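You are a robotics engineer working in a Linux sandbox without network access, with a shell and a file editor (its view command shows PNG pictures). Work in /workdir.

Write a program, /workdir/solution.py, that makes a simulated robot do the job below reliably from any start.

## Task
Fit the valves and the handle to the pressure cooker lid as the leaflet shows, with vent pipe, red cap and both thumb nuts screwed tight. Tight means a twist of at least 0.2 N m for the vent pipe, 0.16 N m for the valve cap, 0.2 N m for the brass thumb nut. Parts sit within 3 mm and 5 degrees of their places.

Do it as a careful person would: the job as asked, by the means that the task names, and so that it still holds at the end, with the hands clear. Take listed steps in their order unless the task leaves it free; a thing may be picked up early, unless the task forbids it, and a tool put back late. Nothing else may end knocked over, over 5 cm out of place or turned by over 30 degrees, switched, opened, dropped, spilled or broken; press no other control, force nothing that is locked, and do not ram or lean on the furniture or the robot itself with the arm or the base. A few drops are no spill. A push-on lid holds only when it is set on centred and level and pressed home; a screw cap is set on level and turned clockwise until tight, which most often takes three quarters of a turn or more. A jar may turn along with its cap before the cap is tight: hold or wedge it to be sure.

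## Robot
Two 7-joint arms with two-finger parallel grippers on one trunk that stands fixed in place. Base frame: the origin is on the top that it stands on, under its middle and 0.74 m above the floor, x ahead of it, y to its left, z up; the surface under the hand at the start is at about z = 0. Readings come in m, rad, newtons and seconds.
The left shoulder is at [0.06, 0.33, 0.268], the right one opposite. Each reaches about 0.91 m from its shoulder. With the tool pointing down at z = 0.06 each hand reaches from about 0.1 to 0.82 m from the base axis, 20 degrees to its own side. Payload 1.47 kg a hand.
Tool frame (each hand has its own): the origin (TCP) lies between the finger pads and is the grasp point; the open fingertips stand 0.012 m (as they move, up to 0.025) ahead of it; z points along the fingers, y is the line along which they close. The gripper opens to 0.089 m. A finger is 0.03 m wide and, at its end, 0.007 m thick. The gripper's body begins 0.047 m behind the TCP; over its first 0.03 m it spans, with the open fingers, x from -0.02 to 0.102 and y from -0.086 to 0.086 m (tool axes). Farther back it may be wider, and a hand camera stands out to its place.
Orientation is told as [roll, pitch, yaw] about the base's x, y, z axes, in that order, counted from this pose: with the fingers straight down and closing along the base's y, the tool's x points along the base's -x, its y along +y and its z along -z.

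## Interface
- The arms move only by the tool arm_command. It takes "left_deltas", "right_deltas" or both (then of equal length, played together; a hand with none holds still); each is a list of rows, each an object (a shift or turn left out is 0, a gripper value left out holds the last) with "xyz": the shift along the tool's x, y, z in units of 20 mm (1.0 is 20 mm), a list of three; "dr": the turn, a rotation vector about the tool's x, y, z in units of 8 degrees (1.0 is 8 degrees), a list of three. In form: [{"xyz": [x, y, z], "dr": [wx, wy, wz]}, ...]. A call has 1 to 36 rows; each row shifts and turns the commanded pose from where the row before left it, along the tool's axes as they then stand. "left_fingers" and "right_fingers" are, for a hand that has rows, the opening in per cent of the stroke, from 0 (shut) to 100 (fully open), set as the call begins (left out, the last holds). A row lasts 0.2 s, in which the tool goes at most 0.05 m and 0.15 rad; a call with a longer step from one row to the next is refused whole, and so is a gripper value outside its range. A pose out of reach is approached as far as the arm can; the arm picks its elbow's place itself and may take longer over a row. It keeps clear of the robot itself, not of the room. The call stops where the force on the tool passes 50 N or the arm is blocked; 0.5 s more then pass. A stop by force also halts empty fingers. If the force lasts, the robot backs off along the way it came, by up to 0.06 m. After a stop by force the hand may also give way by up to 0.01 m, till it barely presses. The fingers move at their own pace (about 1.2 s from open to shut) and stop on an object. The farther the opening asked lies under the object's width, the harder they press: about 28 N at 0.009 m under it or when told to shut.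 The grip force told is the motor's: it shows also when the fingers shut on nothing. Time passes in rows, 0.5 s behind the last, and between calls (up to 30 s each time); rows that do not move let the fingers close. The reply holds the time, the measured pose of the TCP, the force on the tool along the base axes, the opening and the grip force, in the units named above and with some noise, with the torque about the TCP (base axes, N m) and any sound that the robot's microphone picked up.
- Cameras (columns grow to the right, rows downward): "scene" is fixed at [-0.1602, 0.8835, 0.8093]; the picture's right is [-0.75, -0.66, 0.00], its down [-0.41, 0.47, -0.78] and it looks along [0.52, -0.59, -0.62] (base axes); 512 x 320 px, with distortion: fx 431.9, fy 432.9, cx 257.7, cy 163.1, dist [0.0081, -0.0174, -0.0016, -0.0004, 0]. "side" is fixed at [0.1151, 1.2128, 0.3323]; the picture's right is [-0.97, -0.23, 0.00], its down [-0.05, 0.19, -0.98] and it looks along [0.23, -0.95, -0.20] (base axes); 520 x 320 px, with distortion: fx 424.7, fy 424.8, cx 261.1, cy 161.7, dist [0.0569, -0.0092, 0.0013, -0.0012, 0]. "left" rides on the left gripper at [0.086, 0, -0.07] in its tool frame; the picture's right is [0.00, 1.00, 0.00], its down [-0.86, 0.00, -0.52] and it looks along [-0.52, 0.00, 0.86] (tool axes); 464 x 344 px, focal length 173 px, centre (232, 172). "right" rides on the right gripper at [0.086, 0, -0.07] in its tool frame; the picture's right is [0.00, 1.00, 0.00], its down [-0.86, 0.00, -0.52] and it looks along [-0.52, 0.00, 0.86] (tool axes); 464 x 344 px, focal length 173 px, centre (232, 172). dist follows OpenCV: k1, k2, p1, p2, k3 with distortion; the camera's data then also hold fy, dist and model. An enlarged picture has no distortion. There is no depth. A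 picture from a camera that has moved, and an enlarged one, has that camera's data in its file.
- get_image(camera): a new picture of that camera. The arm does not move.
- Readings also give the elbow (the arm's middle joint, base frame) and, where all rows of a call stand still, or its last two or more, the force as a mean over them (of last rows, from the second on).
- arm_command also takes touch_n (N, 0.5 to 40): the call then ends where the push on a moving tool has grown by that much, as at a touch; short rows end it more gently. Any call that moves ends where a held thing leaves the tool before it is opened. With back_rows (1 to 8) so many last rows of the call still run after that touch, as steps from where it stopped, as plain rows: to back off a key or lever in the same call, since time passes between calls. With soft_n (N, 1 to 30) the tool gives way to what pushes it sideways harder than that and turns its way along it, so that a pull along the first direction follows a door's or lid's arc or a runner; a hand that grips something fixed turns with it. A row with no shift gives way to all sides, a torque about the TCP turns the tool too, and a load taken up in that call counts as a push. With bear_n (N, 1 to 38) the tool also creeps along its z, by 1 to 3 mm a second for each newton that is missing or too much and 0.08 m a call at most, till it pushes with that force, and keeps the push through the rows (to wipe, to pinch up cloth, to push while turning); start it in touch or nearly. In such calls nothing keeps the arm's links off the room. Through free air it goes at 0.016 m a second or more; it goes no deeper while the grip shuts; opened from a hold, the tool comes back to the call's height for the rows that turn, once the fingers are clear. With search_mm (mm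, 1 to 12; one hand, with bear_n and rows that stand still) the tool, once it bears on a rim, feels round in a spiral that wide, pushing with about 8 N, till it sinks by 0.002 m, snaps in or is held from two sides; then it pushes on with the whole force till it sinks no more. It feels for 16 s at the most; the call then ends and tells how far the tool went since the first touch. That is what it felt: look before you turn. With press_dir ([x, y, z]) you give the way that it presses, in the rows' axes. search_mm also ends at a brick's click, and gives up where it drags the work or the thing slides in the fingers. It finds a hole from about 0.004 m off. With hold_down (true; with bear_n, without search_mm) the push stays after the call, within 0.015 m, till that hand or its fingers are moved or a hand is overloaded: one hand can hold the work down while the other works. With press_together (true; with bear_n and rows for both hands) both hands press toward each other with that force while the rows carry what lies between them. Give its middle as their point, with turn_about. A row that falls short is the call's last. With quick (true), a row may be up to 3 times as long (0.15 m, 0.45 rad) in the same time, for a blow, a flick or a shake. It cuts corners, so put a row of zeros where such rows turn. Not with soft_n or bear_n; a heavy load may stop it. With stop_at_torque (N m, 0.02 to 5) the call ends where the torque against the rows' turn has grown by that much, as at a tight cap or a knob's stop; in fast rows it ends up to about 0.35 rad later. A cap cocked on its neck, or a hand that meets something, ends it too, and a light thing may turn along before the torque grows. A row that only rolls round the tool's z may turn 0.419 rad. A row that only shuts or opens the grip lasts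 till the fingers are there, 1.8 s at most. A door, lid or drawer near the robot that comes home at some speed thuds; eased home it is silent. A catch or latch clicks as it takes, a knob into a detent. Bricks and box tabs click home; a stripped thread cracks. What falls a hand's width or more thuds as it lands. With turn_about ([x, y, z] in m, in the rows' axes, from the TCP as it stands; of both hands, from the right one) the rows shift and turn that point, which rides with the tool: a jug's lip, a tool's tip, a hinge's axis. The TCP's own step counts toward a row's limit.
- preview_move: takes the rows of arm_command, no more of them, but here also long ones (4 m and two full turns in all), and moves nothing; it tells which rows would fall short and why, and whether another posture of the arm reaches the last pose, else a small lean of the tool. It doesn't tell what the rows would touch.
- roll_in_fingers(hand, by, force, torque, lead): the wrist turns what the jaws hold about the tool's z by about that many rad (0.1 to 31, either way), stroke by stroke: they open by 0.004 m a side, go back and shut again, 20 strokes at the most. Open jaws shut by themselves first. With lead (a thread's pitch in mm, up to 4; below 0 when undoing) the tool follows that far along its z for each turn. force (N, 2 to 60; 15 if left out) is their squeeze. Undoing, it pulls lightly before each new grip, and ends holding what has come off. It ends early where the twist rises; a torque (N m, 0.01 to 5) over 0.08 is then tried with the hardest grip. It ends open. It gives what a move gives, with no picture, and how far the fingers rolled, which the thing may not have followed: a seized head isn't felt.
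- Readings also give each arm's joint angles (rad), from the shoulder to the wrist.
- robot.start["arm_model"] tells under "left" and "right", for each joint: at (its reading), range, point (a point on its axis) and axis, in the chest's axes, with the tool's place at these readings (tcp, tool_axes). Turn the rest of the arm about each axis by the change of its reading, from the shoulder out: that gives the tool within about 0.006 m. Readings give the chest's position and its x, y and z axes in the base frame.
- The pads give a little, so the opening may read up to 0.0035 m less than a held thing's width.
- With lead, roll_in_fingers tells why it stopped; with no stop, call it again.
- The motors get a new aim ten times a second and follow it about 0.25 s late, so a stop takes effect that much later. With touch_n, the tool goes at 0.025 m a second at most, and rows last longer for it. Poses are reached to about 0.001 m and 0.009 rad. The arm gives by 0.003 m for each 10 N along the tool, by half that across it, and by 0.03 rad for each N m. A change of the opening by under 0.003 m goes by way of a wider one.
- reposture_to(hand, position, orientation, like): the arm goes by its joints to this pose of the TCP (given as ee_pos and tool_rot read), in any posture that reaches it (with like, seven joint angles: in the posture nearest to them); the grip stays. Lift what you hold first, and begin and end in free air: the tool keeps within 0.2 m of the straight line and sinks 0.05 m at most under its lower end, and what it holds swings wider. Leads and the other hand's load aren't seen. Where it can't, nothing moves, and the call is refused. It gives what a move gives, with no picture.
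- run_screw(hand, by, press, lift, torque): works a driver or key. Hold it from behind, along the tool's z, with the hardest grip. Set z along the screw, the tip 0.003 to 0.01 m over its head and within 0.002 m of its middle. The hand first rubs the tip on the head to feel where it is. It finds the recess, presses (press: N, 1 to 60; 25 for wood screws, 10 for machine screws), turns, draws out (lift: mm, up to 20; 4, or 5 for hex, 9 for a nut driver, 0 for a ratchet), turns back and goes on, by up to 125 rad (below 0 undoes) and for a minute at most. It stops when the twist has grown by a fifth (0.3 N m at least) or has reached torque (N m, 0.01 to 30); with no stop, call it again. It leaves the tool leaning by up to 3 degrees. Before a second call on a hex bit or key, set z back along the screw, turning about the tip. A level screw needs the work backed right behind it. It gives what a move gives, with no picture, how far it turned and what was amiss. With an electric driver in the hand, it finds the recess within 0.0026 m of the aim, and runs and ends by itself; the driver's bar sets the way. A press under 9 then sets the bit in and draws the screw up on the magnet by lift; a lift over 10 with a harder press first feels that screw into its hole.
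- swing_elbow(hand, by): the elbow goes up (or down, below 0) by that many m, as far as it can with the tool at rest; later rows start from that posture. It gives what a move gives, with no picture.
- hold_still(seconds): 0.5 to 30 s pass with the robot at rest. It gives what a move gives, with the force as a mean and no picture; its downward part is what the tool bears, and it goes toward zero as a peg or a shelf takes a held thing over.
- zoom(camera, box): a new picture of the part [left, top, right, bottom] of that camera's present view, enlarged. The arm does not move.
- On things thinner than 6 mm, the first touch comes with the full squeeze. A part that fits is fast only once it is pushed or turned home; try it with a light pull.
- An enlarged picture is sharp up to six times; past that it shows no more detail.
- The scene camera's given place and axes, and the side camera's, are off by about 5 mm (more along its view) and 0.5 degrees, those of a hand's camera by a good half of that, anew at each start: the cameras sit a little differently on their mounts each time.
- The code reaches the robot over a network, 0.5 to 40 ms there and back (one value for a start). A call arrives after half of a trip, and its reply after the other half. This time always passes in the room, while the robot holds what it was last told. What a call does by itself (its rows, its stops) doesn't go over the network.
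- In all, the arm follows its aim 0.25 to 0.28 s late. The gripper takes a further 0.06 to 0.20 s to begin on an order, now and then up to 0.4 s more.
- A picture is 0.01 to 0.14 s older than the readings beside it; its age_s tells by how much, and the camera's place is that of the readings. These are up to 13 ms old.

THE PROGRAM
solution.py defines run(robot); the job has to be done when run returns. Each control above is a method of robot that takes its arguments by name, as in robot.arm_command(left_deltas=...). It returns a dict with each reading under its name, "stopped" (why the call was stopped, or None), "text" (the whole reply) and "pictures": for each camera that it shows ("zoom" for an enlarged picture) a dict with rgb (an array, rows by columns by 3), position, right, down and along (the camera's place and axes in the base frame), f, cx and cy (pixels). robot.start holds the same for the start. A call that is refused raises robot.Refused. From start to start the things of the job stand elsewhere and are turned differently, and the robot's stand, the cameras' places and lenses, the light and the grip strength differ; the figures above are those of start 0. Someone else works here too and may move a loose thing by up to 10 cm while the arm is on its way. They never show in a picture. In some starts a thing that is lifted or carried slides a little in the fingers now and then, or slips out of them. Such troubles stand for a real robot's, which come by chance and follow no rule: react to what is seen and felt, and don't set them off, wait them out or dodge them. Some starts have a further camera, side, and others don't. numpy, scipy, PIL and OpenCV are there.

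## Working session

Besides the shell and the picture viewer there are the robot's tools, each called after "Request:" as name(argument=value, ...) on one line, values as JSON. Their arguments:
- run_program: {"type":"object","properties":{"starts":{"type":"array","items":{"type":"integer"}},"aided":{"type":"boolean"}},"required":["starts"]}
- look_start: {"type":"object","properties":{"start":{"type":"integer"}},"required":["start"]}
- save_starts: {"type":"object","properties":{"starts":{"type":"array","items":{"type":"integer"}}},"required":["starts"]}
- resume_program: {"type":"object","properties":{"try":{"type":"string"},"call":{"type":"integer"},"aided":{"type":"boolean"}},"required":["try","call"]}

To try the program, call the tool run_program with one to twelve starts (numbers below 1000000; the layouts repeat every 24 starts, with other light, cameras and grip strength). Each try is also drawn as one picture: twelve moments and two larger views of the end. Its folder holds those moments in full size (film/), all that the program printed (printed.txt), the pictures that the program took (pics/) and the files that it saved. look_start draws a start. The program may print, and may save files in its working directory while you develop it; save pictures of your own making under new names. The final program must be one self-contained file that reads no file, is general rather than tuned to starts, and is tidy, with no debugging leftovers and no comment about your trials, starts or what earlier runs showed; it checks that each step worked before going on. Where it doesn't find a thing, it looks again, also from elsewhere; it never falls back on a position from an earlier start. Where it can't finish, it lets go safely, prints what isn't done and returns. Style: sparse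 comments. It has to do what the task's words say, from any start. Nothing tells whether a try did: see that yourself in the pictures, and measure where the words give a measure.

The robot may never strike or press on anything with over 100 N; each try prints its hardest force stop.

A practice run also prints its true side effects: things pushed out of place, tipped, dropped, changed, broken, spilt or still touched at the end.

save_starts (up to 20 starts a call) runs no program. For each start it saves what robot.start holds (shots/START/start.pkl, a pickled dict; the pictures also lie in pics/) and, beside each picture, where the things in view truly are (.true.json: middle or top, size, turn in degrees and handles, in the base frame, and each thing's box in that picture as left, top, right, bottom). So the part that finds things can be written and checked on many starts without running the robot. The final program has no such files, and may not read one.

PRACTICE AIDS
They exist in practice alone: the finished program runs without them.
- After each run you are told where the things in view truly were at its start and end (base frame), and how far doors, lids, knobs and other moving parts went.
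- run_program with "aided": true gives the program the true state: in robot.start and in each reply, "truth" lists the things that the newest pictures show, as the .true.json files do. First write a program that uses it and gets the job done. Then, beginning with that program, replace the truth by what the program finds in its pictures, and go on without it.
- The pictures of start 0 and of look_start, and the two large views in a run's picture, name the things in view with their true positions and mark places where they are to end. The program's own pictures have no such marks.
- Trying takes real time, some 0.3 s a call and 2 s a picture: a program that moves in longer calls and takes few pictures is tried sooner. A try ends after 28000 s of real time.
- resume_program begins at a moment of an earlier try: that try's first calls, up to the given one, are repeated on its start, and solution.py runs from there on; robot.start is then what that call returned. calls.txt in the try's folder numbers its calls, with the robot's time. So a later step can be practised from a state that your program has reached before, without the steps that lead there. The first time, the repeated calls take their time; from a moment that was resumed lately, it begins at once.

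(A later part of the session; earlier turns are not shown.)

Request:
run_program(starts=[0,1,2,3,4,5,6,7,8,9,10,11], aided=true)

```text
start 0: the program ran to its end; ended at 130 s after 96 calls; force stops 0; side effects: none; picture: runs/014_start0/film.png
truly, at the start (base frame, m): cooker lid middle [0.383, 0.199, 0.03], turned 93.0 degrees; fibre washer middle [0.226, -0.053, 0.018], turned -96.0 degrees; pressure weight middle [0.482, -0.144, 0.019], turned 157.0 degrees; valve plunger middle [0.462, -0.021, 0.011], turned -110.0 degrees; lid handle middle [0.478, 0.586, 0.025], turned -55.0 degrees; vent pipe middle [0.424, -0.112, 0.02], turned 164.0 degrees; valve cap middle [0.186, 0.291, 0.016], turned 116.0 degrees; brass thumb nut middle [0.247, 0.399, 0.008], turned -4.0 degrees; brass thumb nut middle [0.352, 0.535, 0.008], turned 14.0 degrees; leaflet middle [0.673, 0.184, 0.133], turned -93.0 degrees; valve parts board middle [0.193, -0.095, 0.01], turned -96.0 degrees
truly, at the end (base frame, m): cooker lid middle [0.383, 0.199, 0.03], turned 93.0 degrees; fibre washer middle [0.226, -0.053, 0.018], turned -96.0 degrees; pressure weight middle [0.482, -0.144, 0.019], turned 157.0 degrees; valve plunger middle [0.462, -0.021, 0.011], turned -110.0 degrees; lid handle middle [0.478, 0.586, 0.025], turned -55.0 degrees; vent pipe middle [0.424, -0.112, 0.02], turned 164.0 degrees; valve cap middle [0.186, 0.291, 0.016], turned 116.0 degrees; brass thumb nut middle [0.247, 0.399, 0.008], turned -4.0 degrees; brass thumb nut middle [0.352, 0.535, 0.008], turned 14.0 degrees; valve parts board middle [0.193, -0.095, 0.01], turned -96.0 degrees
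map True
 [3] lid rim=0.98 fit=[0.8  0.63 0.54] p=[381.65 197.43  -0.  ] yaw=93.33
 [9] cal support=0.87 d=[ 3.81  1.81 -0.86]
 [12] cal support=0.85 d=[ 4.14  3.25 -2.92]
 [15] cal support=0.96 d=[-0.15  4.6   0.21]
 [18] cal support=0.91 d=[ 0.61  4.46 -1.12]
 [21] cal support=0.82 d=[-0.18 -0.03 -2.09]
 [24] cal support=0.88 d=[-0.02 -0.28 -1.97]
 [24] calibrated x=[ 2.74 -0.35 -2.57  2.39 -5.57  2.21  1.42  2.25] miss=[-0.19 -0.42  0.1   0.61 -0.1  -0.35  0.19  0.43 -0.04  0.32  0.05 -0.52]
 [24] align d=[1.42 2.25 0.  ] turn=0.0 p=[383.07 199.68  -0.  ] yaw=93.33
 [27] mark stub support=0.86 d=[ 0.27 -0.33 -0.  ]
 [27] align d=[ 0.12 -0.03 -0.  ] turn=0.14 p=[383.2  199.65  -0.  ] yaw=93.47
 [35] cal support=0.9 d=[-0.84  1.32 -1.34]
 [38] cal support=0.85 d=[-0.84  1.14  0.41]
 [41] cal support=0.96 d=[-1.68 -3.33  0.45]
 [44] cal support=0.88 d=[-1.53 -3.03 -1.52]
 [47] cal support=0.86 d=[ 2.39 -1.19 -1.35]
 [50] cal support=0.85 d=[ 2.46 -0.84 -1.71]
 [50] calibrated x=[ 0.   -1.46 -3.57 -0.51  1.9   1.45 -0.13 -0.89] miss=[-1.01  1.23  1.74 -0.6  -0.17 -0.13  0.77 -0.63  0.08 -1.34 -0.99  1.53]
 [50] align d=[-0.13 -0.89  0.  ] turn=0.0 p=[383.07 198.76  -0.  ] yaw=93.47
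 [53] mark stub support=0.85 d=[-0.15  0.16  0.  ]
 [53] align d=[-0.07  0.01  0.  ] turn=-0.08 p=[383.   198.77  -0.  ] yaw=93.39
view 0 right [0.35 0.17 0.24] 2.051556348800659 left 2284.4298428487464
view 1 left [0.49 0.49 0.24] 1.7912344932556152 left 1185.7327842617
view 2 right [ 0.38 -0.21  0.24] 2.8155438899993896 left 788.8717310330812
view 3 left [0.1  0.55 0.24] 1.8286900520324707 left 525.7772971428558
view 4 left [0.23 0.19 0.24] 1.5989658832550049 left 402.7144626684831
view 5 left [0.5  0.7  0.24] 1.255235195159912 left 331.67517367238645
real 240.6048984527588

start 1: the program ran to its end; ended at 133 s after 104 calls; force stops 0; side effects: none; picture: runs/014_start1/film.png
truly, at the start (base frame, m): cooker lid middle [0.383, -0.241, 0.03], turned 135.0 degrees; fibre washer middle [0.529, -0.376, 0.018], turned -45.0 degrees; pressure weight middle [0.369, -0.525, 0.019], turned -145.0 degrees; valve plunger middle [0.647, -0.419, 0.011], turned 41.0 degrees; lid handle middle [0.043, -0.2, 0.025], turned -135.0 degrees; vent pipe middle [0.6, -0.345, 0.02], turned 137.0 degrees; valve cap middle [0.638, -0.287, 0.016], turned 164.0 degrees; brass thumb nut middle [0.197, 0.148, 0.008], turned 130.0 degrees; brass thumb nut middle [0.178, 0.058, 0.008], turned -83.0 degrees; leaflet middle [0.622, 0.023, 0.133], turned -52.0 degrees; valve parts board middle [0.541, -0.428, 0.01], turned -45.0 degrees
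truly, at the end (base frame, m): cooker lid middle [0.383, -0.241, 0.03], turned 135.0 degrees; fibre washer middle [0.529, -0.376, 0.018], turned -45.0 degrees; pressure weight middle [0.369, -0.525, 0.019], turned -145.0 degrees; valve plunger middle [0.647, -0.419, 0.011], turned 41.0 degrees; lid handle middle [0.043, -0.2, 0.025], turned -135.0 degrees; vent pipe middle [0.6, -0.345, 0.02], turned 137.0 degrees; valve cap middle [0.638, -0.287, 0.016], turned 164.0 degrees; brass thumb nut middle [0.197, 0.148, 0.008], turned 130.0 degrees; brass thumb nut middle [0.178, 0.058, 0.008], turned -83.0 degrees; valve parts board middle [0.541, -0.428, 0.01], turned -45.0 degrees; leaflet middle [0.622, 0.023, 0.133], turned -52.0 degrees
map True
 [4] lid rim=0.9 fit=[0.88 0.84 0.54] p=[ 381.71 -240.03   -0.  ] yaw=135.79
 [12] cal support=0.81 d=[ 3.26 -0.48 -2.47]
 [15] cal support=0.8 d=[ 4.52 -0.8  -3.96]
 [18] cal support=0.91 d=[0.44 3.25 0.46]
 [21] cal support=0.83 d=[ 0.05  2.85 -1.88]
 [24] cal support=0.87 d=[-1.29 -1.24 -1.47]
 [27] cal support=0.86 d=[-1.38 -1.58 -1.28]
 [27] calibrated x=[ 0.03 -0.88 -3.42  2.67  3.08  5.32  0.7   0.27] miss=[ 0.06  0.13 -0.14 -0.17  0.54 -0.16 -0.56  0.27 -0.16 -0.78  0.21  0.74]
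 [27] align d=[0.7  0.27 0.  ] turn=0.0 p=[ 382.41 -239.76   -0.  ] yaw=135.79
 [30] mark stub support=0.8 d=[-0.56 -1.14 -0.  ]
 [30] align d=[ 0.19 -1.03 -0.  ] turn=-0.69 p=[ 382.6  -240.79   -0.  ] yaw=135.1
 [39] cal support=0.91 d=[ 0.52  1.78 -1.48]
 [42] cal support=0.95 d=[-0.15  2.6  -1.  ]
 [45] cal support=0.95 d=[-2.24  1.08  1.33]
 [48] cal support=0.91 d=[-1.11  0.25 -1.35]
 [51] cal support=0.84 d=[ 1.25 -0.14 -2.37]
 [54] cal support=0.86 d=[ 2.34  0.1  -1.74]
 [54] calibrated x=[ 0.44 -0.85 -4.03 -2.41 -4.36  8.88 -0.13  1.08] miss=[-0.3  -1.23 -0.   -0.42  0.94  0.66 -1.53  0.42  1.7   0.61 -0.64 -0.2 ]
 [54] align d=[-0.13  1.08  0.  ] turn=0.0 p=[ 382.46 -239.72   -0.  ] yaw=135.1
 [57] mark stub support=0.85 d=[0.08 0.05 0.  ]
 [57] align d=[0.   0.06 0.  ] turn=0.05 p=[ 382.47 -239.65   -0.  ] yaw=135.16
view 0 right [ 0.4  -0.33  0.24] 1.554654598236084 left 2251.9814863046395
view 1 left [ 0.5  -0.04  0.24] 3.0307722091674805 left 1225.333100708871
view 2 right [ 0.61 -0.53  0.24] 1.150331735610962 left 776.2491344399689
view 3 left [ 0.12 -0.    0.24] 1.0562257766723633 left 559.09632341251
view 4 right [ 0.32 -0.55  0.24] 1.0247600078582764 left 395.02450218116473
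view 5 left [0.4  0.33 0.24] 1.457200050354004 left 338.9010496646265
real 249.42221665382385

start 2: the program ran to its end; ended at 73 s after 53 calls; force stops 0; side effects: none; picture: runs/014_start2/film.png
truly, at the start (base frame, m): cooker lid middle [0.388, -0.136, 0.03], turned 131.0 degrees; fibre washer middle [0.536, -0.401, 0.018], turned -47.0 degrees; pressure weight middle [0.684, -0.399, 0.019], turned -72.0 degrees; valve plunger middle [0.637, -0.506, 0.011], turned -51.0 degrees; lid handle middle [0.164, 0.057, 0.025], turned 122.0 degrees; vent pipe middle [0.604, -0.312, 0.02], turned -118.0 degrees; valve cap middle [0.348, -0.401, 0.016], turned -19.0 degrees; brass thumb nut middle [0.142, -0.067, 0.008], turned 15.0 degrees; brass thumb nut middle [0.196, -0.229, 0.008], turned 2.0 degrees; leaflet middle [0.586, 0.099, 0.133], turned -45.0 degrees; valve parts board middle [0.547, -0.453, 0.01], turned -47.0 degrees
truly, at the end (base frame, m): cooker lid middle [0.388, -0.136, 0.03], turned 131.0 degrees; fibre washer middle [0.536, -0.401, 0.018], turned -47.0 degrees; pressure weight middle [0.684, -0.399, 0.019], turned -72.0 degrees; valve plunger middle [0.637, -0.506, 0.011], turned -51.0 degrees; lid handle middle [0.164, 0.057, 0.025], turned 122.0 degrees; vent pipe middle [0.604, -0.312, 0.02], turned -118.0 degrees; valve cap middle [0.348, -0.401, 0.016], turned -19.0 degrees; brass thumb nut middle [0.142, -0.067, 0.008], turned 15.0 degrees; brass thumb nut middle [0.196, -0.229, 0.008], turned 2.0 degrees; leaflet middle [0.586, 0.099, 0.133], turned -45.0 degrees
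map True
 [5] lid rim=0.99 fit=[0.85 0.83 0.65] p=[ 389.69 -132.04   -0.  ] yaw=131.43
 [13] cal support=0.91 d=[-0.55 -4.   -0.09]
 [16] cal support=0.88 d=[-0.65 -4.26 -0.66]
 [19] cal support=0.9 d=[-2.26 -2.44  2.58]
 [22] cal support=0.93 d=[-2.12 -2.62  0.69]
 [25] cal support=0.93 d=[-2.99 -4.18  0.82]
 [28] cal support=0.89 d=[-2.67 -4.26  1.05]
 [28] calibrated x=[ 0.13 -1.62 -0.51 -2.34  2.13 -0.21 -2.08 -3.72] miss=[-0.14 -0.13 -0.04  0.3  -0.07 -0.24  0.26  0.44 -0.2  -0.05  0.17 -0.24]
 [28] align d=[-2.08 -3.72  0.  ] turn=0.0 p=[ 387.6  -135.76   -0.  ] yaw=131.43
 [31] mark stub support=0.84 d=[-0.39 -0.5  -0.  ]
 [31] align d=[ 0.03 -0.51 -0.  ] turn=-0.36 p=[ 387.63 -136.27   -0.  ] yaw=131.07
FAILED right no clear way for the right arm
view 0 left [ 0.35 -0.17  0.24] 1.8655242919921875 left 2276.7039083503173
view 1 left [ 0.5  -0.04  0.24] 1.0057158470153809 left 1329.2269771182173
view 2 right [0.14 0.12 0.24] 0.9659738540649414 left 947.5568328940733
Traceback (most recent call last):
  File "solution.py", line 1400, in run
    arm=c.arm; arm.travel(c); v=arm.look(); keep('wide',v)
               ~~~~~~~~~~^^^
  File "solution.py", line 906, in travel
    path = self.route(course.postures[0])
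  File "solution.py", line 884, in route
    raise Failed(f"no clear way for the {self.side} arm")
<run_path>.Failed: no clear way for the right arm
real 193.8488793373108

start 3: the program ran to its end; ended at 159 s after 109 calls; force stops 0; side effects: none; picture: runs/014_start3/film.png
truly, at the start (base frame, m): cooker lid middle [0.445, -0.174, 0.03], turned 135.0 degrees; fibre washer middle [0.501, -0.414, 0.018], turned -41.0 degrees; pressure weight middle [0.744, -0.206, 0.019], turned -91.0 degrees; valve plunger middle [0.73, -0.314, 0.011], turned -111.0 degrees; lid handle middle [0.215, 0.011, 0.025], turned -133.0 degrees; vent pipe middle [0.594, -0.379, 0.02], turned -147.0 degrees; valve cap middle [0.683, -0.419, 0.016], turned -55.0 degrees; brass thumb nut middle [0.217, -0.293, 0.008], turned 88.0 degrees; brass thumb nut middle [0.102, 0.022, 0.008], turned -122.0 degrees; valve parts board middle [0.516, -0.464, 0.01], turned -41.0 degrees; leaflet middle [0.604, 0.043, 0.133], turned -45.0 degrees
truly, at the end (base frame, m): cooker lid middle [0.445, -0.174, 0.03], turned 135.0 degrees; fibre washer middle [0.501, -0.414, 0.018], turned -41.0 degrees; pressure weight middle [0.744, -0.206, 0.019], turned -91.0 degrees; valve plunger middle [0.73, -0.314, 0.011], turned -111.0 degrees; lid handle middle [0.215, 0.011, 0.025], turned -133.0 degrees; vent pipe middle [0.594, -0.379, 0.02], turned -147.0 degrees; valve cap middle [0.683, -0.419, 0.016], turned -55.0 degrees; brass thumb nut middle [0.217, -0.293, 0.008], turned 88.0 degrees; brass thumb nut middle [0.102, 0.022, 0.008], turned -122.0 degrees
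map True
 [5] lid rim=0.67 fit=[0.87 0.81 0.82] p=[ 448.01 -175.81    0.  ] yaw=134.76
 [13] cal support=0.71 d=[-5.21 -3.    4.  ]
 [16] cal support=0.87 d=[-4.34 -2.88  3.42]
 [19] cal support=0.87 d=[2.25 1.39 1.93]
 [22] cal support=0.63 d=[2.39 0.51 4.9 ]
 [25] cal support=0.73 d=[-5.17  4.96  2.53]
 [28] cal support=0.73 d=[-6.49  5.12  2.52]
 [28] calibrated x=[ 4.21  1.11  5.09  5.79 -1.35  4.19 -2.79  1.27] miss=[ 0.41 -0.5  -1.24  0.53 -0.39 -0.17  0.51  0.84 -0.37  0.75  0.79 -1.44]
 [28] align d=[-2.79  1.27  0.  ] turn=0.0 p=[ 445.22 -174.54    0.  ] yaw=134.76
 [31] mark stub support=0.83 d=[0.56 0.5  0.  ]
 [31] align d=[-0.01  0.54  0.  ] turn=0.43 p=[ 445.21 -174.      0.  ] yaw=135.19
 [39] cal support=0.72 d=[-0.16 -2.72  2.81]
 [42] cal support=0.92 d=[-0.79 -2.17  1.65]
 [45] cal support=0.89 d=[ 2.73 -0.97  4.6 ]
 [48] cal support=0.72 d=[ 1.43 -1.1   0.82]
 [51] cal support=0.83 d=[-0.34  1.8   1.94]
 [54] cal support=0.86 d=[-0.07  2.12  1.99]
 [54] calibrated x=[-1.19 -0.34  1.78 -4.98 -0.51 -0.87  0.24 -0.38] miss=[-0.11  1.29  1.87 -0.89 -1.76  0.43  1.05 -1.98 -0.55  1.25 -0.39 -0.2 ]
 [54] align d=[ 0.24 -0.38  0.  ] turn=0.0 p=[ 445.46 -174.38    0.  ] yaw=135.19
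 [57] mark stub support=0.82 d=[ 0.56 -0.03  0.  ]
 [57] align d=[0.14 0.13 0.  ] turn=0.21 p=[ 445.59 -174.25    0.  ] yaw=135.4
view 0 right [ 0.38 -0.21  0.24] 1.5024542808532715 left 2200.6073006943852
view 1 right [ 0.61 -0.13  0.24] 1.03214693069458 left 1242.7138359879139
view 2 left [0.38 0.21 0.24] 1.1544973850250244 left 876.4407135566842
view 3 right [ 0.32 -0.55  0.24] 1.6594891548156738 left 672.1817386427447
view 4 right [ 0.64 -0.33  0.24] 0.9909942150115967 left 479.5094541043495
view 5 left [ 0.14 -0.12  0.24] 1.176518440246582 left 300.2081653565517
real 304.4651837348938

start 4: the program ran to its end; ended at 111 s after 103 calls; force stops 0; side effects: none; picture: runs/014_start4/film.png
truly, at the start (base frame, m): cooker lid middle [0.37, -0.241, 0.03], turned 136.0 degrees; fibre washer middle [0.458, -0.447, 0.018], turned -45.0 degrees; pressure weight middle [0.584, -0.392, 0.019], turned -82.0 degrees; valve plunger middle [0.603, -0.5, 0.011], turned -99.0 degrees; lid handle middle [0.152, 0.086, 0.025], turned -91.0 degrees; vent pipe middle [0.3, -0.542, 0.02], turned 105.0 degrees; valve cap middle [0.568, -0.314, 0.016], turned 129.0 degrees; brass thumb nut middle [0.314, -0.02, 0.008], turned 17.0 degrees; brass thumb nut middle [0.058, -0.118, 0.008], turned -160.0 degrees; leaflet middle [0.537, -0.008, 0.133], turned -46.0 degrees; valve parts board middle [0.47, -0.498, 0.01], turned -45.0 degrees
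truly, at the end (base frame, m): cooker lid middle [0.37, -0.241, 0.03], turned 136.0 degrees; fibre washer middle [0.458, -0.447, 0.018], turned -45.0 degrees; pressure weight middle [0.584, -0.392, 0.019], turned -82.0 degrees; valve plunger middle [0.603, -0.5, 0.011], turned -99.0 degrees; lid handle middle [0.152, 0.086, 0.025], turned -91.0 degrees; vent pipe middle [0.3, -0.542, 0.02], turned 105.0 degrees; valve cap middle [0.568, -0.314, 0.016], turned 129.0 degrees; brass thumb nut middle [0.314, -0.02, 0.008], turned 17.0 degrees; brass thumb nut middle [0.058, -0.118, 0.008], turned -160.0 degrees; leaflet middle [0.537, -0.008, 0.133], turned -46.0 degrees; valve parts board middle [0.47, -0.498, 0.01], turned -45.0 degrees
map True
 [3] lid rim=0.52 fit=[0.71 0.67 0.48] p=[ 365.12 -243.49   -0.  ] yaw=138.24
 [8] cal support=0.67 d=[2.65 1.14 4.93]
 [11] cal support=0.85 d=[2.92 1.11 3.75]
 [14] cal support=0.81 d=[7.69 4.93 6.97]
 [17] cal support=0.63 d=[7.88 4.8  5.13]
 [20] cal support=0.72 d=[1.08 6.87 2.55]
 [23] cal support=0.71 d=[-0.57  8.25  2.4 ]
 [23] calibrated x=[ 3.02 -1.72  5.06 -0.43  3.7   1.44  3.94  4.76] miss=[ 0.19 -0.59 -1.74  1.06 -0.4  -1.08  1.13  2.51 -1.33  0.02  1.76 -1.66]
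 [23] align d=[3.94 4.76 0.  ] turn=0.0 p=[ 369.06 -238.74   -0.  ] yaw=138.24
 [26] mark stub support=0.84 d=[-2.31 -2.74  0.  ]
 [26] align d=[ 0.29 -2.71  0.  ] turn=-2.05 p=[ 369.35 -241.44   -0.  ] yaw=136.19
 [31] cal support=0.62 d=[-1.89  6.22 -5.24]
 [34] cal support=0.87 d=[-3.46  7.25 -4.17]
 [37] cal support=0.91 d=[-4.66 -4.35 -2.41]
 [40] cal support=0.84 d=[-3.29 -4.22 -3.49]
 [43] cal support=0.81 d=[ 6.67 -0.29 -4.16]
 [46] cal support=0.6 d=[ 7.35 -0.19 -5.53]
 [46] calibrated x=[-1.73 -1.31 -9.32  2.86 -8.8   2.52  0.29  0.93] miss=[ 0.19  0.12  0.03  0.21  0.12 -0.07 -0.06 -0.33 -0.6   0.    0.21  0.06]
 [46] align d=[0.29 0.93 0.  ] turn=0.0 p=[ 369.64 -240.51   -0.  ] yaw=136.19
 [49] mark stub support=0.83 d=[0.23 0.05 0.  ]
 [49] align d=[0.04 0.1  0.  ] turn=0.11 p=[ 369.68 -240.41    0.  ] yaw=136.3
view 0 right [ 0.4  -0.33  0.24] 1.083561658859253 left 2331.055037372643
view 1 left [ 0.5  -0.04  0.24] 1.353595495223999 left 1252.1928947792007
view 2 right [ 0.17 -0.52  0.24] 1.9286479949951172 left 943.7943045586267
view 3 left [ 0.12 -0.    0.24] 1.3302488327026367 left 735.8797049425093
view 4 right [ 0.64 -0.33  0.24] 1.550086498260498 left 514.6393009734303
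view 5 right [ 0.49 -0.17  0.24] 1.457423448562622 left 363.4666295313
real 222.32231974601746

start 5: the program ran to its end; ended at 111 s after 79 calls; force stops 0; side effects: none; picture: runs/014_start5/film.png
truly, at the start (base frame, m): cooker lid middle [0.346, 0.112, 0.03], turned 37.0 degrees; fibre washer middle [0.143, -0.115, 0.018], turned -139.0 degrees; pressure weight middle [0.225, -0.092, 0.019], turned -167.0 degrees; valve plunger middle [0.262, -0.131, 0.011], turned 112.0 degrees; lid handle middle [0.591, 0.345, 0.025], turned -72.0 degrees; vent pipe middle [0.088, 0.048, 0.02], turned 153.0 degrees; valve cap middle [0.024, -0.212, 0.014], turned -49.0 degrees; brass thumb nut middle [0.556, 0.208, 0.008], turned -102.0 degrees; brass thumb nut middle [0.171, 0.325, 0.008], turned 125.0 degrees; leaflet middle [0.637, -0.031, 0.133], turned -135.0 degrees; valve parts board middle [0.091, -0.123, 0.01], turned -139.0 degrees
truly, at the end (base frame, m): cooker lid middle [0.346, 0.112, 0.03], turned 37.0 degrees; fibre washer middle [0.143, -0.115, 0.018], turned -139.0 degrees; pressure weight middle [0.225, -0.092, 0.019], turned -167.0 degrees; valve plunger middle [0.262, -0.131, 0.011], turned 112.0 degrees; lid handle middle [0.591, 0.345, 0.025], turned -72.0 degrees; vent pipe middle [0.088, 0.048, 0.02], turned 153.0 degrees; valve cap middle [0.024, -0.212, 0.014], turned -49.0 degrees; brass thumb nut middle [0.556, 0.208, 0.008], turned -102.0 degrees; brass thumb nut middle [0.171, 0.325, 0.008], turned 125.0 degrees; valve parts board middle [0.091, -0.123, 0.01], turned -139.0 degrees
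map True
 [8] lid rim=0.98 fit=[0.74 0.67 0.58] p=[348.66 112.69   0.  ] yaw=36.42
FAILED left no clear way for the left arm
 [11] cal support=0.88 d=[-2.6  -1.78 -0.41]
 [14] cal support=0.88 d=[-2.77 -2.42  0.34]
 [17] cal support=0.9 d=[-1.64 -0.2   1.33]
 [20] cal support=0.89 d=[-1.68  0.27 -0.78]
 [23] cal support=0.87 d=[-4.16  0.24 -0.31]
 [26] cal support=0.87 d=[-3.61  0.38 -1.33]
 [26] calibrated x=[ 0.09  1.32 -0.66 -0.23 -4.63 -1.95 -2.8  -0.56] miss=[-0.57 -0.23  0.22  0.55 -0.33 -0.62  0.83  1.09 -0.34 -0.06  0.27 -0.58]
 [26] align d=[-2.8  -0.56  0.  ] turn=0.0 p=[345.86 112.13   0.  ] yaw=36.42
 [29] mark stub support=0.83 d=[ 0.38 -0.39 -0.  ]
 [29] align d=[ 0.43 -0.02 -0.  ] turn=0.31 p=[346.29 112.12   0.  ] yaw=36.72
view 0 right [0.29 0.07 0.24] 1.466883659362793 left 2309.8202135436613
view 1 right [0.5  0.04 0.24] 1.1786084175109863 left 1253.7885417486661
view 2 left [0.38 0.45 0.24] 1.602586269378662 left 829.5122367534823
view 3 left [ 0.16 -0.24  0.24] 1.5352888107299805 left 584.738088309795
view 4 left [-0.05  0.14  0.24] 1.5904393196105957 left 428.29200020436264
view 5 left [0.32 0.55 0.24] 2.1519734859466553 left 355.4875364275272
real 207.74063754081726

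start 6: the program ran to its end; ended at 119 s after 105 calls; force stops 0; side effects: none; picture: runs/014_start6/film.png
truly, at the start (base frame, m): cooker lid middle [0.327, -0.139, 0.03], turned 136.0 degrees; fibre washer middle [0.525, -0.38, 0.018], turned -26.0 degrees; pressure weight middle [0.569, -0.254, 0.019], turned -17.0 degrees; valve plunger middle [0.434, -0.314, 0.011], turned -171.0 degrees; lid handle middle [0.205, 0.056, 0.025], turned 53.0 degrees; vent pipe middle [0.348, -0.492, 0.02], turned 144.0 degrees; valve cap middle [0.464, -0.566, 0.016], turned 36.0 degrees; brass thumb nut middle [-0.006, -0.146, 0.008], turned 75.0 degrees; brass thumb nut middle [0.045, -0.127, 0.008], turned 124.0 degrees; leaflet middle [0.552, 0.032, 0.133], turned -43.0 degrees; valve parts board middle [0.553, -0.424, 0.01], turned -26.0 degrees
truly, at the end (base frame, m): cooker lid middle [0.327, -0.139, 0.03], turned 136.0 degrees; fibre washer middle [0.525, -0.38, 0.018], turned -26.0 degrees; pressure weight middle [0.569, -0.254, 0.019], turned -17.0 degrees; valve plunger middle [0.434, -0.314, 0.011], turned -171.0 degrees; lid handle middle [0.205, 0.056, 0.025], turned 53.0 degrees; vent pipe middle [0.348, -0.492, 0.02], turned 144.0 degrees; valve cap middle [0.464, -0.566, 0.016], turned 36.0 degrees; brass thumb nut middle [-0.006, -0.146, 0.008], turned 75.0 degrees; brass thumb nut middle [0.045, -0.127, 0.008], turned 124.0 degrees; valve parts board middle [0.553, -0.424, 0.01], turned -26.0 degrees; leaflet middle [0.552, 0.032, 0.133], turned -43.0 degrees
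map True
 [3] lid rim=0.99 fit=[0.8  0.62 0.49] p=[ 324.   -141.82    0.  ] yaw=135.75
 [9] cal support=0.86 d=[ 3.54  6.02 -1.26]
 [12] cal support=0.87 d=[ 3.6   6.54 -2.64]
 [15] cal support=0.93 d=[-0.22  1.04  1.03]
 [18] cal support=0.91 d=[-0.21  0.91 -1.3 ]
 [21] cal support=0.92 d=[ 6.29  0.21 -1.21]
 [24] cal support=0.86 d=[ 6.4  -0.23 -1.11]
 [24] calibrated x=[-3.71  0.3  -1.66 -3.12 -0.54 -0.81  3.33  2.53] miss=[ 0.61 -1.47 -0.77  0.65  0.14  0.27 -0.98  0.17  0.41  1.78  0.39 -1.49]
 [24] align d=[3.33 2.53 0.  ] turn=0.0 p=[ 327.33 -139.3     0.  ] yaw=135.75
 [27] mark stub support=0.84 d=[-0.4  -0.35 -0.  ]
 [27] align d=[ 0.01 -0.38 -0.  ] turn=-0.3 p=[ 327.34 -139.68    0.  ] yaw=135.44
 [36] cal support=0.78 d=[-0.14 -1.02  2.13]
 [39] cal support=0.91 d=[-0.81 -0.54  1.4 ]
 [42] cal support=0.92 d=[-0.18  0.19  3.81]
 [45] cal support=0.83 d=[0.21 0.6  1.81]
 [48] cal support=0.9 d=[-1.34  0.49  1.18]
 [51] cal support=0.88 d=[-1.41  0.76  1.3 ]
 [51] calibrated x=[-0.32  0.2   1.22  1.27  0.28 -0.47 -0.8   0.02] miss=[-0.34  0.09  0.51 -0.27  0.09  0.13 -0.05 -0.11  0.41 -0.28 -0.45  0.41]
 [51] align d=[-0.8   0.02  0.  ] turn=0.0 p=[ 326.54 -139.66    0.  ] yaw=135.44
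 [54] mark stub support=0.84 d=[0.25 0.16 0.  ]
 [54] align d=[0.01 0.19 0.  ] turn=0.16 p=[ 326.55 -139.47    0.  ] yaw=135.61
view 0 right [ 0.38 -0.21  0.24] 7.202547311782837 left 2302.332868939516
view 1 left [0.32 0.11 0.24] 3.258185625076294 left 1232.822795787828
view 2 right [ 0.64 -0.33  0.24] 1.2235991954803467 left 882.3647776018688
view 3 right [-0.05 -0.14  0.24] 1.6108613014221191 left 658.5542330860029
view 4 left [0.28 0.33 0.24] 1.8749914169311523 left 473.1221067926728
view 5 right [ 0.32 -0.55  0.24] 1.8187482357025146 left 353.9814231715659
real 197.22493720054626

start 7: the program ran to its end; ended at 94 s after 85 calls; force stops 1, the hardest at 50 N; side effects: none; picture: runs/014_start7/film.png
truly, at the start (base frame, m): cooker lid middle [0.313, -0.151, 0.03], turned 129.0 degrees; fibre washer middle [0.44, -0.397, 0.018], turned -47.0 degrees; pressure weight middle [0.59, -0.303, 0.019], turned -85.0 degrees; valve plunger middle [0.543, -0.278, 0.011], turned 81.0 degrees; lid handle middle [0.132, 0.105, 0.025], turned -138.0 degrees; vent pipe middle [0.472, -0.487, 0.028], turned 3.0 degrees; valve cap middle [0.477, -0.281, 0.016], turned 13.0 degrees; brass thumb nut middle [-0.017, -0.246, 0.008], turned -140.0 degrees; brass thumb nut middle [0.122, -0.018, 0.008], turned -74.0 degrees; leaflet middle [0.544, 0.019, 0.133], turned -45.0 degrees; valve parts board middle [0.451, -0.449, 0.01], turned -47.0 degrees
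truly, at the end (base frame, m): cooker lid middle [0.313, -0.151, 0.03], turned 129.0 degrees; fibre washer middle [0.44, -0.397, 0.018], turned -47.0 degrees; pressure weight middle [0.59, -0.303, 0.019], turned -85.0 degrees; valve plunger middle [0.543, -0.278, 0.011], turned 81.0 degrees; lid handle middle [0.132, 0.105, 0.025], turned -138.0 degrees; vent pipe middle [0.472, -0.487, 0.028], turned 3.0 degrees; valve cap middle [0.477, -0.281, 0.016], turned 13.0 degrees; brass thumb nut middle [-0.017, -0.246, 0.008], turned -140.0 degrees; brass thumb nut middle [0.122, -0.018, 0.008], turned -74.0 degrees; valve parts board middle [0.451, -0.449, 0.01], turned -47.0 degrees; leaflet middle [0.544, 0.019, 0.133], turned -45.0 degrees
map True
 [6] lid rim=0.94 fit=[0.89 0.61 0.45] p=[ 311.07 -149.42    0.  ] yaw=129.74
 [9] cal support=0.91 d=[ 3.64 -0.1  -0.04]
 [12] cal support=0.93 d=[ 4.36  0.33 -0.75]
 [15] cal support=0.93 d=[0.84 1.23 1.52]
 [18] cal support=0.92 d=[ 0.57  0.75 -0.15]
 [21] cal support=0.94 d=[ 1.61 -2.2   0.1 ]
 [24] cal support=0.9 d=[ 1.7  -3.19 -0.04]
 [24] calibrated x=[-0.05 -1.46 -2.    0.03 -5.13  3.44  2.1  -0.61] miss=[-0.15 -0.72  0.48  0.09  0.19  0.31 -0.71 -0.3   0.78  0.87 -0.48 -0.35]
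 [24] align d=[ 2.1  -0.61  0.  ] turn=0.0 p=[ 313.17 -150.03    0.  ] yaw=129.74
 [27] mark stub support=0.85 d=[-0.6  -0.63  0.  ]
 [27] align d=[ 0.   -0.68  0.  ] turn=-0.5 p=[ 313.17 -150.71    0.  ] yaw=129.24
 [36] cal support=0.82 d=[-0.79 -2.51  1.51]
 [39] cal support=0.93 d=[-1.14 -2.43  1.85]
 [42] cal support=0.92 d=[ 2.98 -1.62  4.08]
 [45] cal support=0.83 d=[ 3.54 -1.59  1.81]
 [48] cal support=0.9 d=[0.55 2.3  0.97]
 [51] cal support=0.88 d=[1.03 2.53 1.33]
 [51] calibrated x=[-2.92 -0.12  0.65 -1.91  1.08  2.48  0.62 -0.58] miss=[ 0.33 -0.55  0.22 -0.63 -0.56  0.91 -0.6  -0.78  0.68  1.97 -0.12 -1.15]
 [51] align d=[ 0.62 -0.58  0.  ] turn=0.0 p=[ 313.79 -151.29    0.  ] yaw=129.24
 [54] mark stub support=0.83 d=[0.21 0.05 0.  ]
 [54] align d=[0.04 0.11 0.  ] turn=0.11 p=[ 313.82 -151.18    0.  ] yaw=129.35
view 0 right [ 0.27 -0.25  0.24] 7.789987087249756 left 2032.5137910032408
view 1 right [ 0.41 -0.03  0.24] 5.2189249992370605 left 1106.84626214949
view 2 right [ 0.64 -0.33  0.24] 2.2447311878204346 left 694.703879965479
view 3 left [0.4  0.33 0.24] 1.4502105712890625 left 511.4914833340687
   [85] t=94 l reposture_to {} p=[444.47 245.27 337.41] w=88.9 F=[-1.9, -0.8, 0.9] M=[0.12, -0.1, 0.04] stops so far: 1, the hardest at 50 N stopped (left hand): the force on the tool passed its limit at 50 N (the readings are from after the stop); the commanded pose is now the measured one
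Traceback (most recent call last):
  File "solution.py", line 1400, in run
    arm=c.arm; arm.travel(c); v=arm.look(); keep('wide',v)
               ~~~~~~~~~~^^^
  File "solution.py", line 909, in travel
    self.follow(path, course.poses[0])
    ~~~~~~~~~~~^^^^^^^^^^^^^^^^^^^^^^^
  File "solution.py", line 902, in follow
    raise Failed(reply["stopped"])
<run_path>.Failed: stopped (left hand): the force on the tool passed its limit at 50 N (the readings are from after the stop); the commanded pose is now the measured one
real 163.6462905406952

start 8: the program ran to its end; ended at 161 s after 114 calls; force stops 0; side effects: none; picture: runs/014_start8/film.png
truly, at the start (base frame, m): cooker lid middle [0.401, -0.125, 0.03], turned 137.0 degrees; fibre washer middle [0.536, -0.375, 0.018], turned -47.0 degrees; pressure weight middle [0.424, -0.454, 0.019], turned 166.0 degrees; valve plunger middle [0.592, -0.22, 0.011], turned 169.0 degrees; lid handle middle [0.171, 0.041, 0.025], turned 165.0 degrees; vent pipe middle [0.551, -0.243, 0.02], turned 151.0 degrees; valve cap middle [0.509, -0.448, 0.024], turned -94.0 degrees; brass thumb nut middle [0.161, -0.288, 0.008], turned 3.0 degrees; brass thumb nut middle [0.094, -0.191, 0.008], turned -56.0 degrees; leaflet middle [0.601, 0.067, 0.133], turned -44.0 degrees; valve parts board middle [0.546, -0.427, 0.01], turned -47.0 degrees
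truly, at the end (base frame, m): cooker lid middle [0.401, -0.125, 0.03], turned 137.0 degrees; fibre washer middle [0.536, -0.375, 0.018], turned -47.0 degrees; pressure weight middle [0.424, -0.454, 0.019], turned 166.0 degrees; valve plunger middle [0.592, -0.22, 0.011], turned 169.0 degrees; lid handle middle [0.171, 0.041, 0.025], turned 165.0 degrees; vent pipe middle [0.551, -0.243, 0.02], turned 151.0 degrees; valve cap middle [0.509, -0.448, 0.024], turned -94.0 degrees; brass thumb nut middle [0.161, -0.288, 0.008], turned 3.0 degrees; brass thumb nut middle [0.094, -0.191, 0.008], turned -56.0 degrees; leaflet middle [0.601, 0.067, 0.133], turned -44.0 degrees; valve parts board middle [0.546, -0.427, 0.01], turned -47.0 degrees
map True
 [5] lid rim=0.72 fit=[0.85 0.83 0.49] p=[ 401.31 -125.9    -0.  ] yaw=137.28
 [13] cal support=0.88 d=[-2.19 -1.86 -0.88]
 [16] cal support=0.91 d=[-2.09 -1.5  -1.05]
 [19] cal support=0.95 d=[1.34 1.39 1.11]
 [22] cal support=0.94 d=[ 1.98  0.73 -0.23]
 [25] cal support=0.92 d=[-2.02  4.55 -0.27]
 [28] cal support=0.92 d=[-1.22  4.46 -0.22]
 [28] calibrated x=[ 1.72  2.27 -0.88  2.18  5.05 -3.65 -1.2   1.39] miss=[ 0.11  0.14  0.13 -0.44  0.6   0.18 -0.9  -0.32  0.23 -0.59 -0.15  0.98]
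 [28] align d=[-1.2   1.39  0.  ] turn=0.0 p=[ 400.11 -124.51   -0.  ] yaw=137.28
 [31] mark stub support=0.85 d=[-0.38 -0.94  0.  ]
 [31] align d=[ 0.19 -0.82  0.  ] turn=-0.54 p=[ 400.29 -125.34   -0.  ] yaw=136.74
 [39] cal support=0.87 d=[ 0.41  0.06 -1.87]
 [42] cal support=0.93 d=[-0.57  0.01 -1.76]
 [45] cal support=0.97 d=[ 0.78 -1.55  0.78]
 [48] cal support=0.83 d=[ 1.62 -1.01 -2.14]
 [51] cal support=0.75 d=[ 2.03  1.11 -3.14]
 [54] cal support=0.85 d=[ 2.17  1.99 -2.5 ]
 [54] calibrated x=[-1.53  0.73 -4.15 -1.78  0.27  0.39  0.74  0.14] miss=[-0.53 -0.31  0.71  0.63  0.09 -0.35  0.18  0.17  0.1  -0.08 -0.37  0.03]
 [54] align d=[0.74 0.14 0.  ] turn=0.0 p=[ 401.03 -125.2    -0.  ] yaw=136.74
 [57] mark stub support=0.88 d=[0.23 0.32 0.  ]
 [57] align d=[-0.04  0.3   0.  ] turn=0.22 p=[ 400.99 -124.89   -0.  ] yaw=136.96
view 0 right [ 0.38 -0.21  0.24] 3.0581886768341064 left 2290.8398688651023
view 1 right [ 0.61 -0.13  0.24] 1.1991057395935059 left 1319.1778492489834
view 2 left [0.38 0.21 0.24] 0.8974499702453613 left 931.8305546126392
view 3 left [ 0.16 -0.24  0.24] 1.2693171501159668 left 698.4935482435523
view 4 right [ 0.61 -0.13  0.24] 1.411137342453003 left 526.9103734198728
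view 5 right [ 0.32 -0.55  0.24] 1.0774977207183838 left 422.0059669549993
real 320.5067660808563

start 9: the program ran to its end; ended at 149 s after 107 calls; force stops 0; side effects: none; picture: runs/014_start9/film.png
truly, at the start (base frame, m): cooker lid middle [0.416, -0.148, 0.03], turned 131.0 degrees; fibre washer middle [0.551, -0.418, 0.018], turned -73.0 degrees; pressure weight middle [0.633, -0.211, 0.019], turned 58.0 degrees; valve plunger middle [0.688, -0.288, 0.011], turned 75.0 degrees; lid handle middle [0.174, 0.03, 0.025], turned -49.0 degrees; vent pipe middle [0.617, -0.284, 0.02], turned -123.0 degrees; valve cap middle [0.26, -0.338, 0.016], turned -121.0 degrees; brass thumb nut middle [0.32, 0.109, 0.008], turned 58.0 degrees; brass thumb nut middle [0.15, -0.071, 0.008], turned 165.0 degrees; valve parts board middle [0.537, -0.47, 0.01], turned -73.0 degrees; leaflet middle [0.632, 0.042, 0.133], turned -47.0 degrees
truly, at the end (base frame, m): cooker lid middle [0.416, -0.148, 0.03], turned 131.0 degrees; fibre washer middle [0.551, -0.418, 0.018], turned -73.0 degrees; pressure weight middle [0.633, -0.211, 0.019], turned 58.0 degrees; valve plunger middle [0.688, -0.288, 0.011], turned 75.0 degrees; lid handle middle [0.174, 0.03, 0.025], turned -49.0 degrees; vent pipe middle [0.617, -0.284, 0.02], turned -123.0 degrees; valve cap middle [0.26, -0.338, 0.016], turned -121.0 degrees; brass thumb nut middle [0.32, 0.109, 0.008], turned 58.0 degrees; brass thumb nut middle [0.15, -0.071, 0.008], turned 165.0 degrees; leaflet middle [0.632, 0.042, 0.133], turned -47.0 degrees; valve parts board middle [0.537, -0.47, 0.01], turned -73.0 degrees
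map True
 [4] lid rim=0.73 fit=[0.83 0.85 0.48] p=[ 418.68 -148.07   -0.  ] yaw=130.27
 [12] cal support=0.78 d=[-2.94  0.93 -3.01]
 [15] cal support=0.91 d=[-2.93  1.48 -2.66]
 [18] cal support=0.89 d=[-4.   -2.75 -2.07]
 [21] cal support=0.7 d=[-3.57 -2.98 -3.05]
 [24] cal support=0.75 d=[ 0.66 -1.33 -2.81]
 [27] cal support=0.81 d=[ 1.25 -1.64 -2.77]
 [27] calibrated x=[-2.47  2.76 -3.06  2.11  0.24 -2.58 -2.01 -0.98] miss=[ 0.35  0.38 -0.12 -0.39 -0.31  0.39  0.17 -0.81  0.07  0.35 -0.18 -0.03]
 [27] align d=[-2.01 -0.98  0.  ] turn=0.0 p=[ 416.67 -149.05   -0.  ] yaw=130.27
 [30] mark stub support=0.87 d=[ 1.75  1.09 -0.  ]
 [30] align d=[ 0.14  1.39 -0.  ] turn=1.17 p=[ 416.81 -147.65   -0.  ] yaw=131.44
 [38] cal support=0.69 d=[-2.64 -0.    1.22]
 [41] cal support=0.83 d=[-0.39 -2.07  4.33]
 [44] cal support=0.94 d=[1.28 0.58 0.59]
 [47] cal support=0.7 d=[-0.79 -0.92  2.31]
 [50] cal support=0.57 d=[-2.15  0.59  4.74]
 [53] cal support=0.67 d=[-1.97  0.24  4.25]
 [53] calibrated x=[-1.02 -2.27  4.58 -7.16  4.95 -1.99 -0.75 -0.43] miss=[ 0.44 -0.39  0.39 -2.   -0.53  1.58 -1.48 -1.14  1.48  2.43 -0.31 -0.89]
 [53] align d=[-0.75 -0.43  0.  ] turn=0.0 p=[ 416.06 -148.09   -0.  ] yaw=131.44
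 [56] mark stub support=0.9 d=[0.33 0.09 0.  ]
 [56] align d=[0.05 0.17 0.  ] turn=0.18 p=[ 416.12 -147.92   -0.  ] yaw=131.61
view 0 right [ 0.38 -0.21  0.24] 1.5242805480957031 left 2352.698399847728
view 1 right [ 0.61 -0.13  0.24] 1.4045565128326416 left 1373.2543144359893
view 2 left [0.38 0.21 0.24] 1.4359962940216064 left 966.1629796996145
view 3 right [ 0.32 -0.55  0.24] 1.0239839553833008 left 730.6459723299765
view 4 right [-0.05 -0.14  0.24] 1.0615222454071045 left 550.1497235769323
view 5 right [ 0.61 -0.13  0.24] 1.8057715892791748 left 424.46805312654647
real 289.86711859703064

start 10: the program ran to its end; ended at 103 s after 81 calls; force stops 0; side effects: none; picture: runs/014_start10/film.png
truly, at the start (base frame, m): cooker lid middle [0.379, -0.161, 0.03], turned 132.0 degrees; fibre washer middle [0.538, -0.392, 0.018], turned -50.0 degrees; pressure weight middle [0.692, -0.365, 0.019], turned 161.0 degrees; valve plunger middle [0.372, -0.441, 0.011], turned 147.0 degrees; lid handle middle [0.117, 0.154, 0.025], turned 112.0 degrees; vent pipe middle [0.63, -0.241, 0.02], turned -143.0 degrees; valve cap middle [0.587, -0.329, 0.016], turned 15.0 degrees; brass thumb nut middle [0.17, -0.254, 0.008], turned -55.0 degrees; brass thumb nut middle [0.21, -0.056, 0.008], turned 63.0 degrees; leaflet middle [0.682, -0.033, 0.133], turned -38.0 degrees; valve parts board middle [0.546, -0.444, 0.01], turned -50.0 degrees
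truly, at the end (base frame, m): cooker lid middle [0.379, -0.161, 0.03], turned 132.0 degrees; fibre washer middle [0.538, -0.392, 0.018], turned -50.0 degrees; pressure weight middle [0.692, -0.365, 0.019], turned 161.0 degrees; valve plunger middle [0.372, -0.441, 0.011], turned 147.0 degrees; lid handle middle [0.117, 0.154, 0.025], turned 112.0 degrees; vent pipe middle [0.63, -0.241, 0.02], turned -143.0 degrees; valve cap middle [0.587, -0.329, 0.016], turned 15.0 degrees; brass thumb nut middle [0.17, -0.254, 0.008], turned -55.0 degrees; brass thumb nut middle [0.21, -0.056, 0.008], turned 63.0 degrees; valve parts board middle [0.546, -0.444, 0.01], turned -50.0 degrees
map True
 [4] lid rim=0.99 fit=[0.84 0.76 0.61] p=[ 380.64 -160.7     0.  ] yaw=132.51
 [12] cal support=0.88 d=[-2.24 -1.11 -1.23]
 [15] cal support=0.89 d=[-1.57 -0.84 -1.48]
 [18] cal support=0.97 d=[-1.02  0.82  0.66]
 [21] cal support=0.91 d=[-0.52 -0.11 -0.9 ]
 [24] cal support=0.92 d=[-1.79  1.82 -0.46]
 [27] cal support=0.93 d=[-1.29  1.24 -0.32]
 [27] calibrated x=[ 0.47  2.12 -1.78  5.97  2.84  0.11 -1.83  0.38] miss=[-0.56 -0.15  0.38  0.3   0.04 -0.55  0.28  0.93 -0.19 -0.45  0.15  0.04]
 [27] align d=[-1.83  0.38  0.  ] turn=0.0 p=[ 378.82 -160.32    0.  ] yaw=132.51
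 [30] mark stub support=0.84 d=[-0.14 -0.57  0.  ]
 [30] align d=[ 0.11 -0.48  0.  ] turn=-0.28 p=[ 378.93 -160.8     0.  ] yaw=132.23
FAILED right no clear way for the right arm
view 0 left [ 0.35 -0.17  0.24] 6.947618722915649 left 2303.2098757787053
view 1 left [ 0.5  -0.04  0.24] 2.9417920112609863 left 1325.795273051891
view 2 right [ 0.38 -0.45  0.24] 1.2460851669311523 left 910.4447580334909
view 3 left [0.1  0.11 0.24] 0.9667432308197021 left 660.737577361977
view 4 right [ 0.41 -0.63  0.24] 2.2316977977752686 left 479.2373959398081
view 5 left [-0.02 -0.12  0.24] 2.8044731616973877 left 384.9297160424944
real 210.9780728816986

start 11: the program ran to its end; ended at 110 s after 81 calls; force stops 0; side effects: none; picture: runs/014_start11/film.png
truly, at the start (base frame, m): cooker lid middle [0.383, -0.163, 0.03], turned 132.0 degrees; fibre washer middle [0.529, -0.395, 0.018], turned -50.0 degrees; pressure weight middle [0.741, -0.384, 0.019], turned -103.0 degrees; valve plunger middle [0.523, -0.309, 0.011], turned -115.0 degrees; lid handle middle [0.137, 0.029, 0.025], turned -46.0 degrees; vent pipe middle [0.604, -0.264, 0.02], turned -164.0 degrees; valve cap middle [0.638, -0.389, 0.016], turned 22.0 degrees; brass thumb nut middle [0.157, -0.234, 0.008], turned -2.0 degrees; brass thumb nut middle [0.298, 0.056, 0.008], turned -39.0 degrees; leaflet middle [0.607, 0.06, 0.133], turned -42.0 degrees
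truly, at the end (base frame, m): cooker lid middle [0.383, -0.163, 0.03], turned 132.0 degrees; fibre washer middle [0.529, -0.395, 0.018], turned -50.0 degrees; pressure weight middle [0.741, -0.384, 0.019], turned -103.0 degrees; valve plunger middle [0.523, -0.309, 0.011], turned -115.0 degrees; lid handle middle [0.137, 0.029, 0.025], turned -46.0 degrees; vent pipe middle [0.604, -0.264, 0.02], turned -164.0 degrees; valve cap middle [0.638, -0.389, 0.016], turned 22.0 degrees; brass thumb nut middle [0.157, -0.234, 0.008], turned -2.0 degrees; brass thumb nut middle [0.298, 0.056, 0.008], turned -39.0 degrees; valve parts board middle [0.536, -0.448, 0.01], turned -50.0 degrees; leaflet middle [0.607, 0.06, 0.133], turned -42.0 degrees
map True
 [5] lid rim=0.6 fit=[0.87 0.71 0.74] p=[ 384.72 -164.37    0.  ] yaw=131.53
 [14] cal support=0.78 d=[-3.17 -0.57  3.34]
 [17] cal support=0.9 d=[-2.94 -0.68  3.31]
 [20] cal support=0.9 d=[-1.28 -0.25  1.42]
 [23] cal support=0.67 d=[-0.72 -0.53  3.84]
 [26] cal support=0.71 d=[-3.46  0.23  1.17]
 [29] cal support=0.74 d=[-4.76  1.59  0.7 ]
 [29] calibrated x=[ 0.73 -0.2   3.8   4.52  1.37 -1.88 -2.34  0.22] miss=[-0.19  1.02 -0.55  0.12 -0.42 -0.76  1.59  1.03 -1.29 -1.54  0.74  0.33]
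 [29] align d=[-2.34  0.22  0.  ] turn=0.0 p=[ 382.39 -164.15    0.  ] yaw=131.53
 [32] mark stub support=0.85 d=[1.56 1.15 0.  ]
 [32] align d=[0.07 1.36 0.  ] turn=1.1 p=[ 382.46 -162.79    0.  ] yaw=132.63
FAILED right no clear way for the right arm
view 0 left [ 0.35 -0.17  0.24] 1.7588849067687988 left 2353.806405007217
view 1 left [ 0.5  -0.04  0.24] 1.6048719882965088 left 1368.9584270481178
view 2 right [ 0.23 -0.47  0.24] 2.0513100624084473 left 994.1333205579016
view 3 left [0.4  0.33 0.24] 1.305628776550293 left 764.782909562362
view 4 right [-0.05 -0.14  0.24] 1.1322429180145264 left 600.7553795047982
view 5 right [ 0.64 -0.33  0.24] 1.0248985290527344 left 463.022603987798
real 237.7256212234497
```

```bash
cd /workdir; tail -8 runs/014_start7/calls.txt; ls runs/014_start7/film runs/014_start7
```

```text
78 88.5 s reposture_to
79 89.6 s reposture_to
80 90.6 s hold_still
81 90.7 s get_image
82 91.1 s zoom
83 91.1 s zoom
84 91.1 s zoom
85 94.3 s reposture_to
runs/014_start7:
calls.txt
data.pkl
film
film.png
fit_0006_000.jpg
fit_0009_001.jpg
fit_0012_002.jpg
fit_0015_003.jpg
fit_0018_004.jpg
fit_0021_005.jpg
fit_0024_006.jpg
fit_0027_007.jpg
fit_0036_008.jpg
fit_0039_009.jpg
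fit_0042_010.jpg
fit_0045_011.jpg
fit_0048_012.jpg
fit_0051_013.jpg
fit_0054_014.jpg
pics
printed.txt
solution.py

runs/014_start7/film:
00_0s.png
01_6s.png
02_17s.png
03_23s.png
04_37s.png
05_43s.png
06_55s.png
07_60s.png
08_75s.png
09_80s.png
10_91s.png
11_94s.png
```

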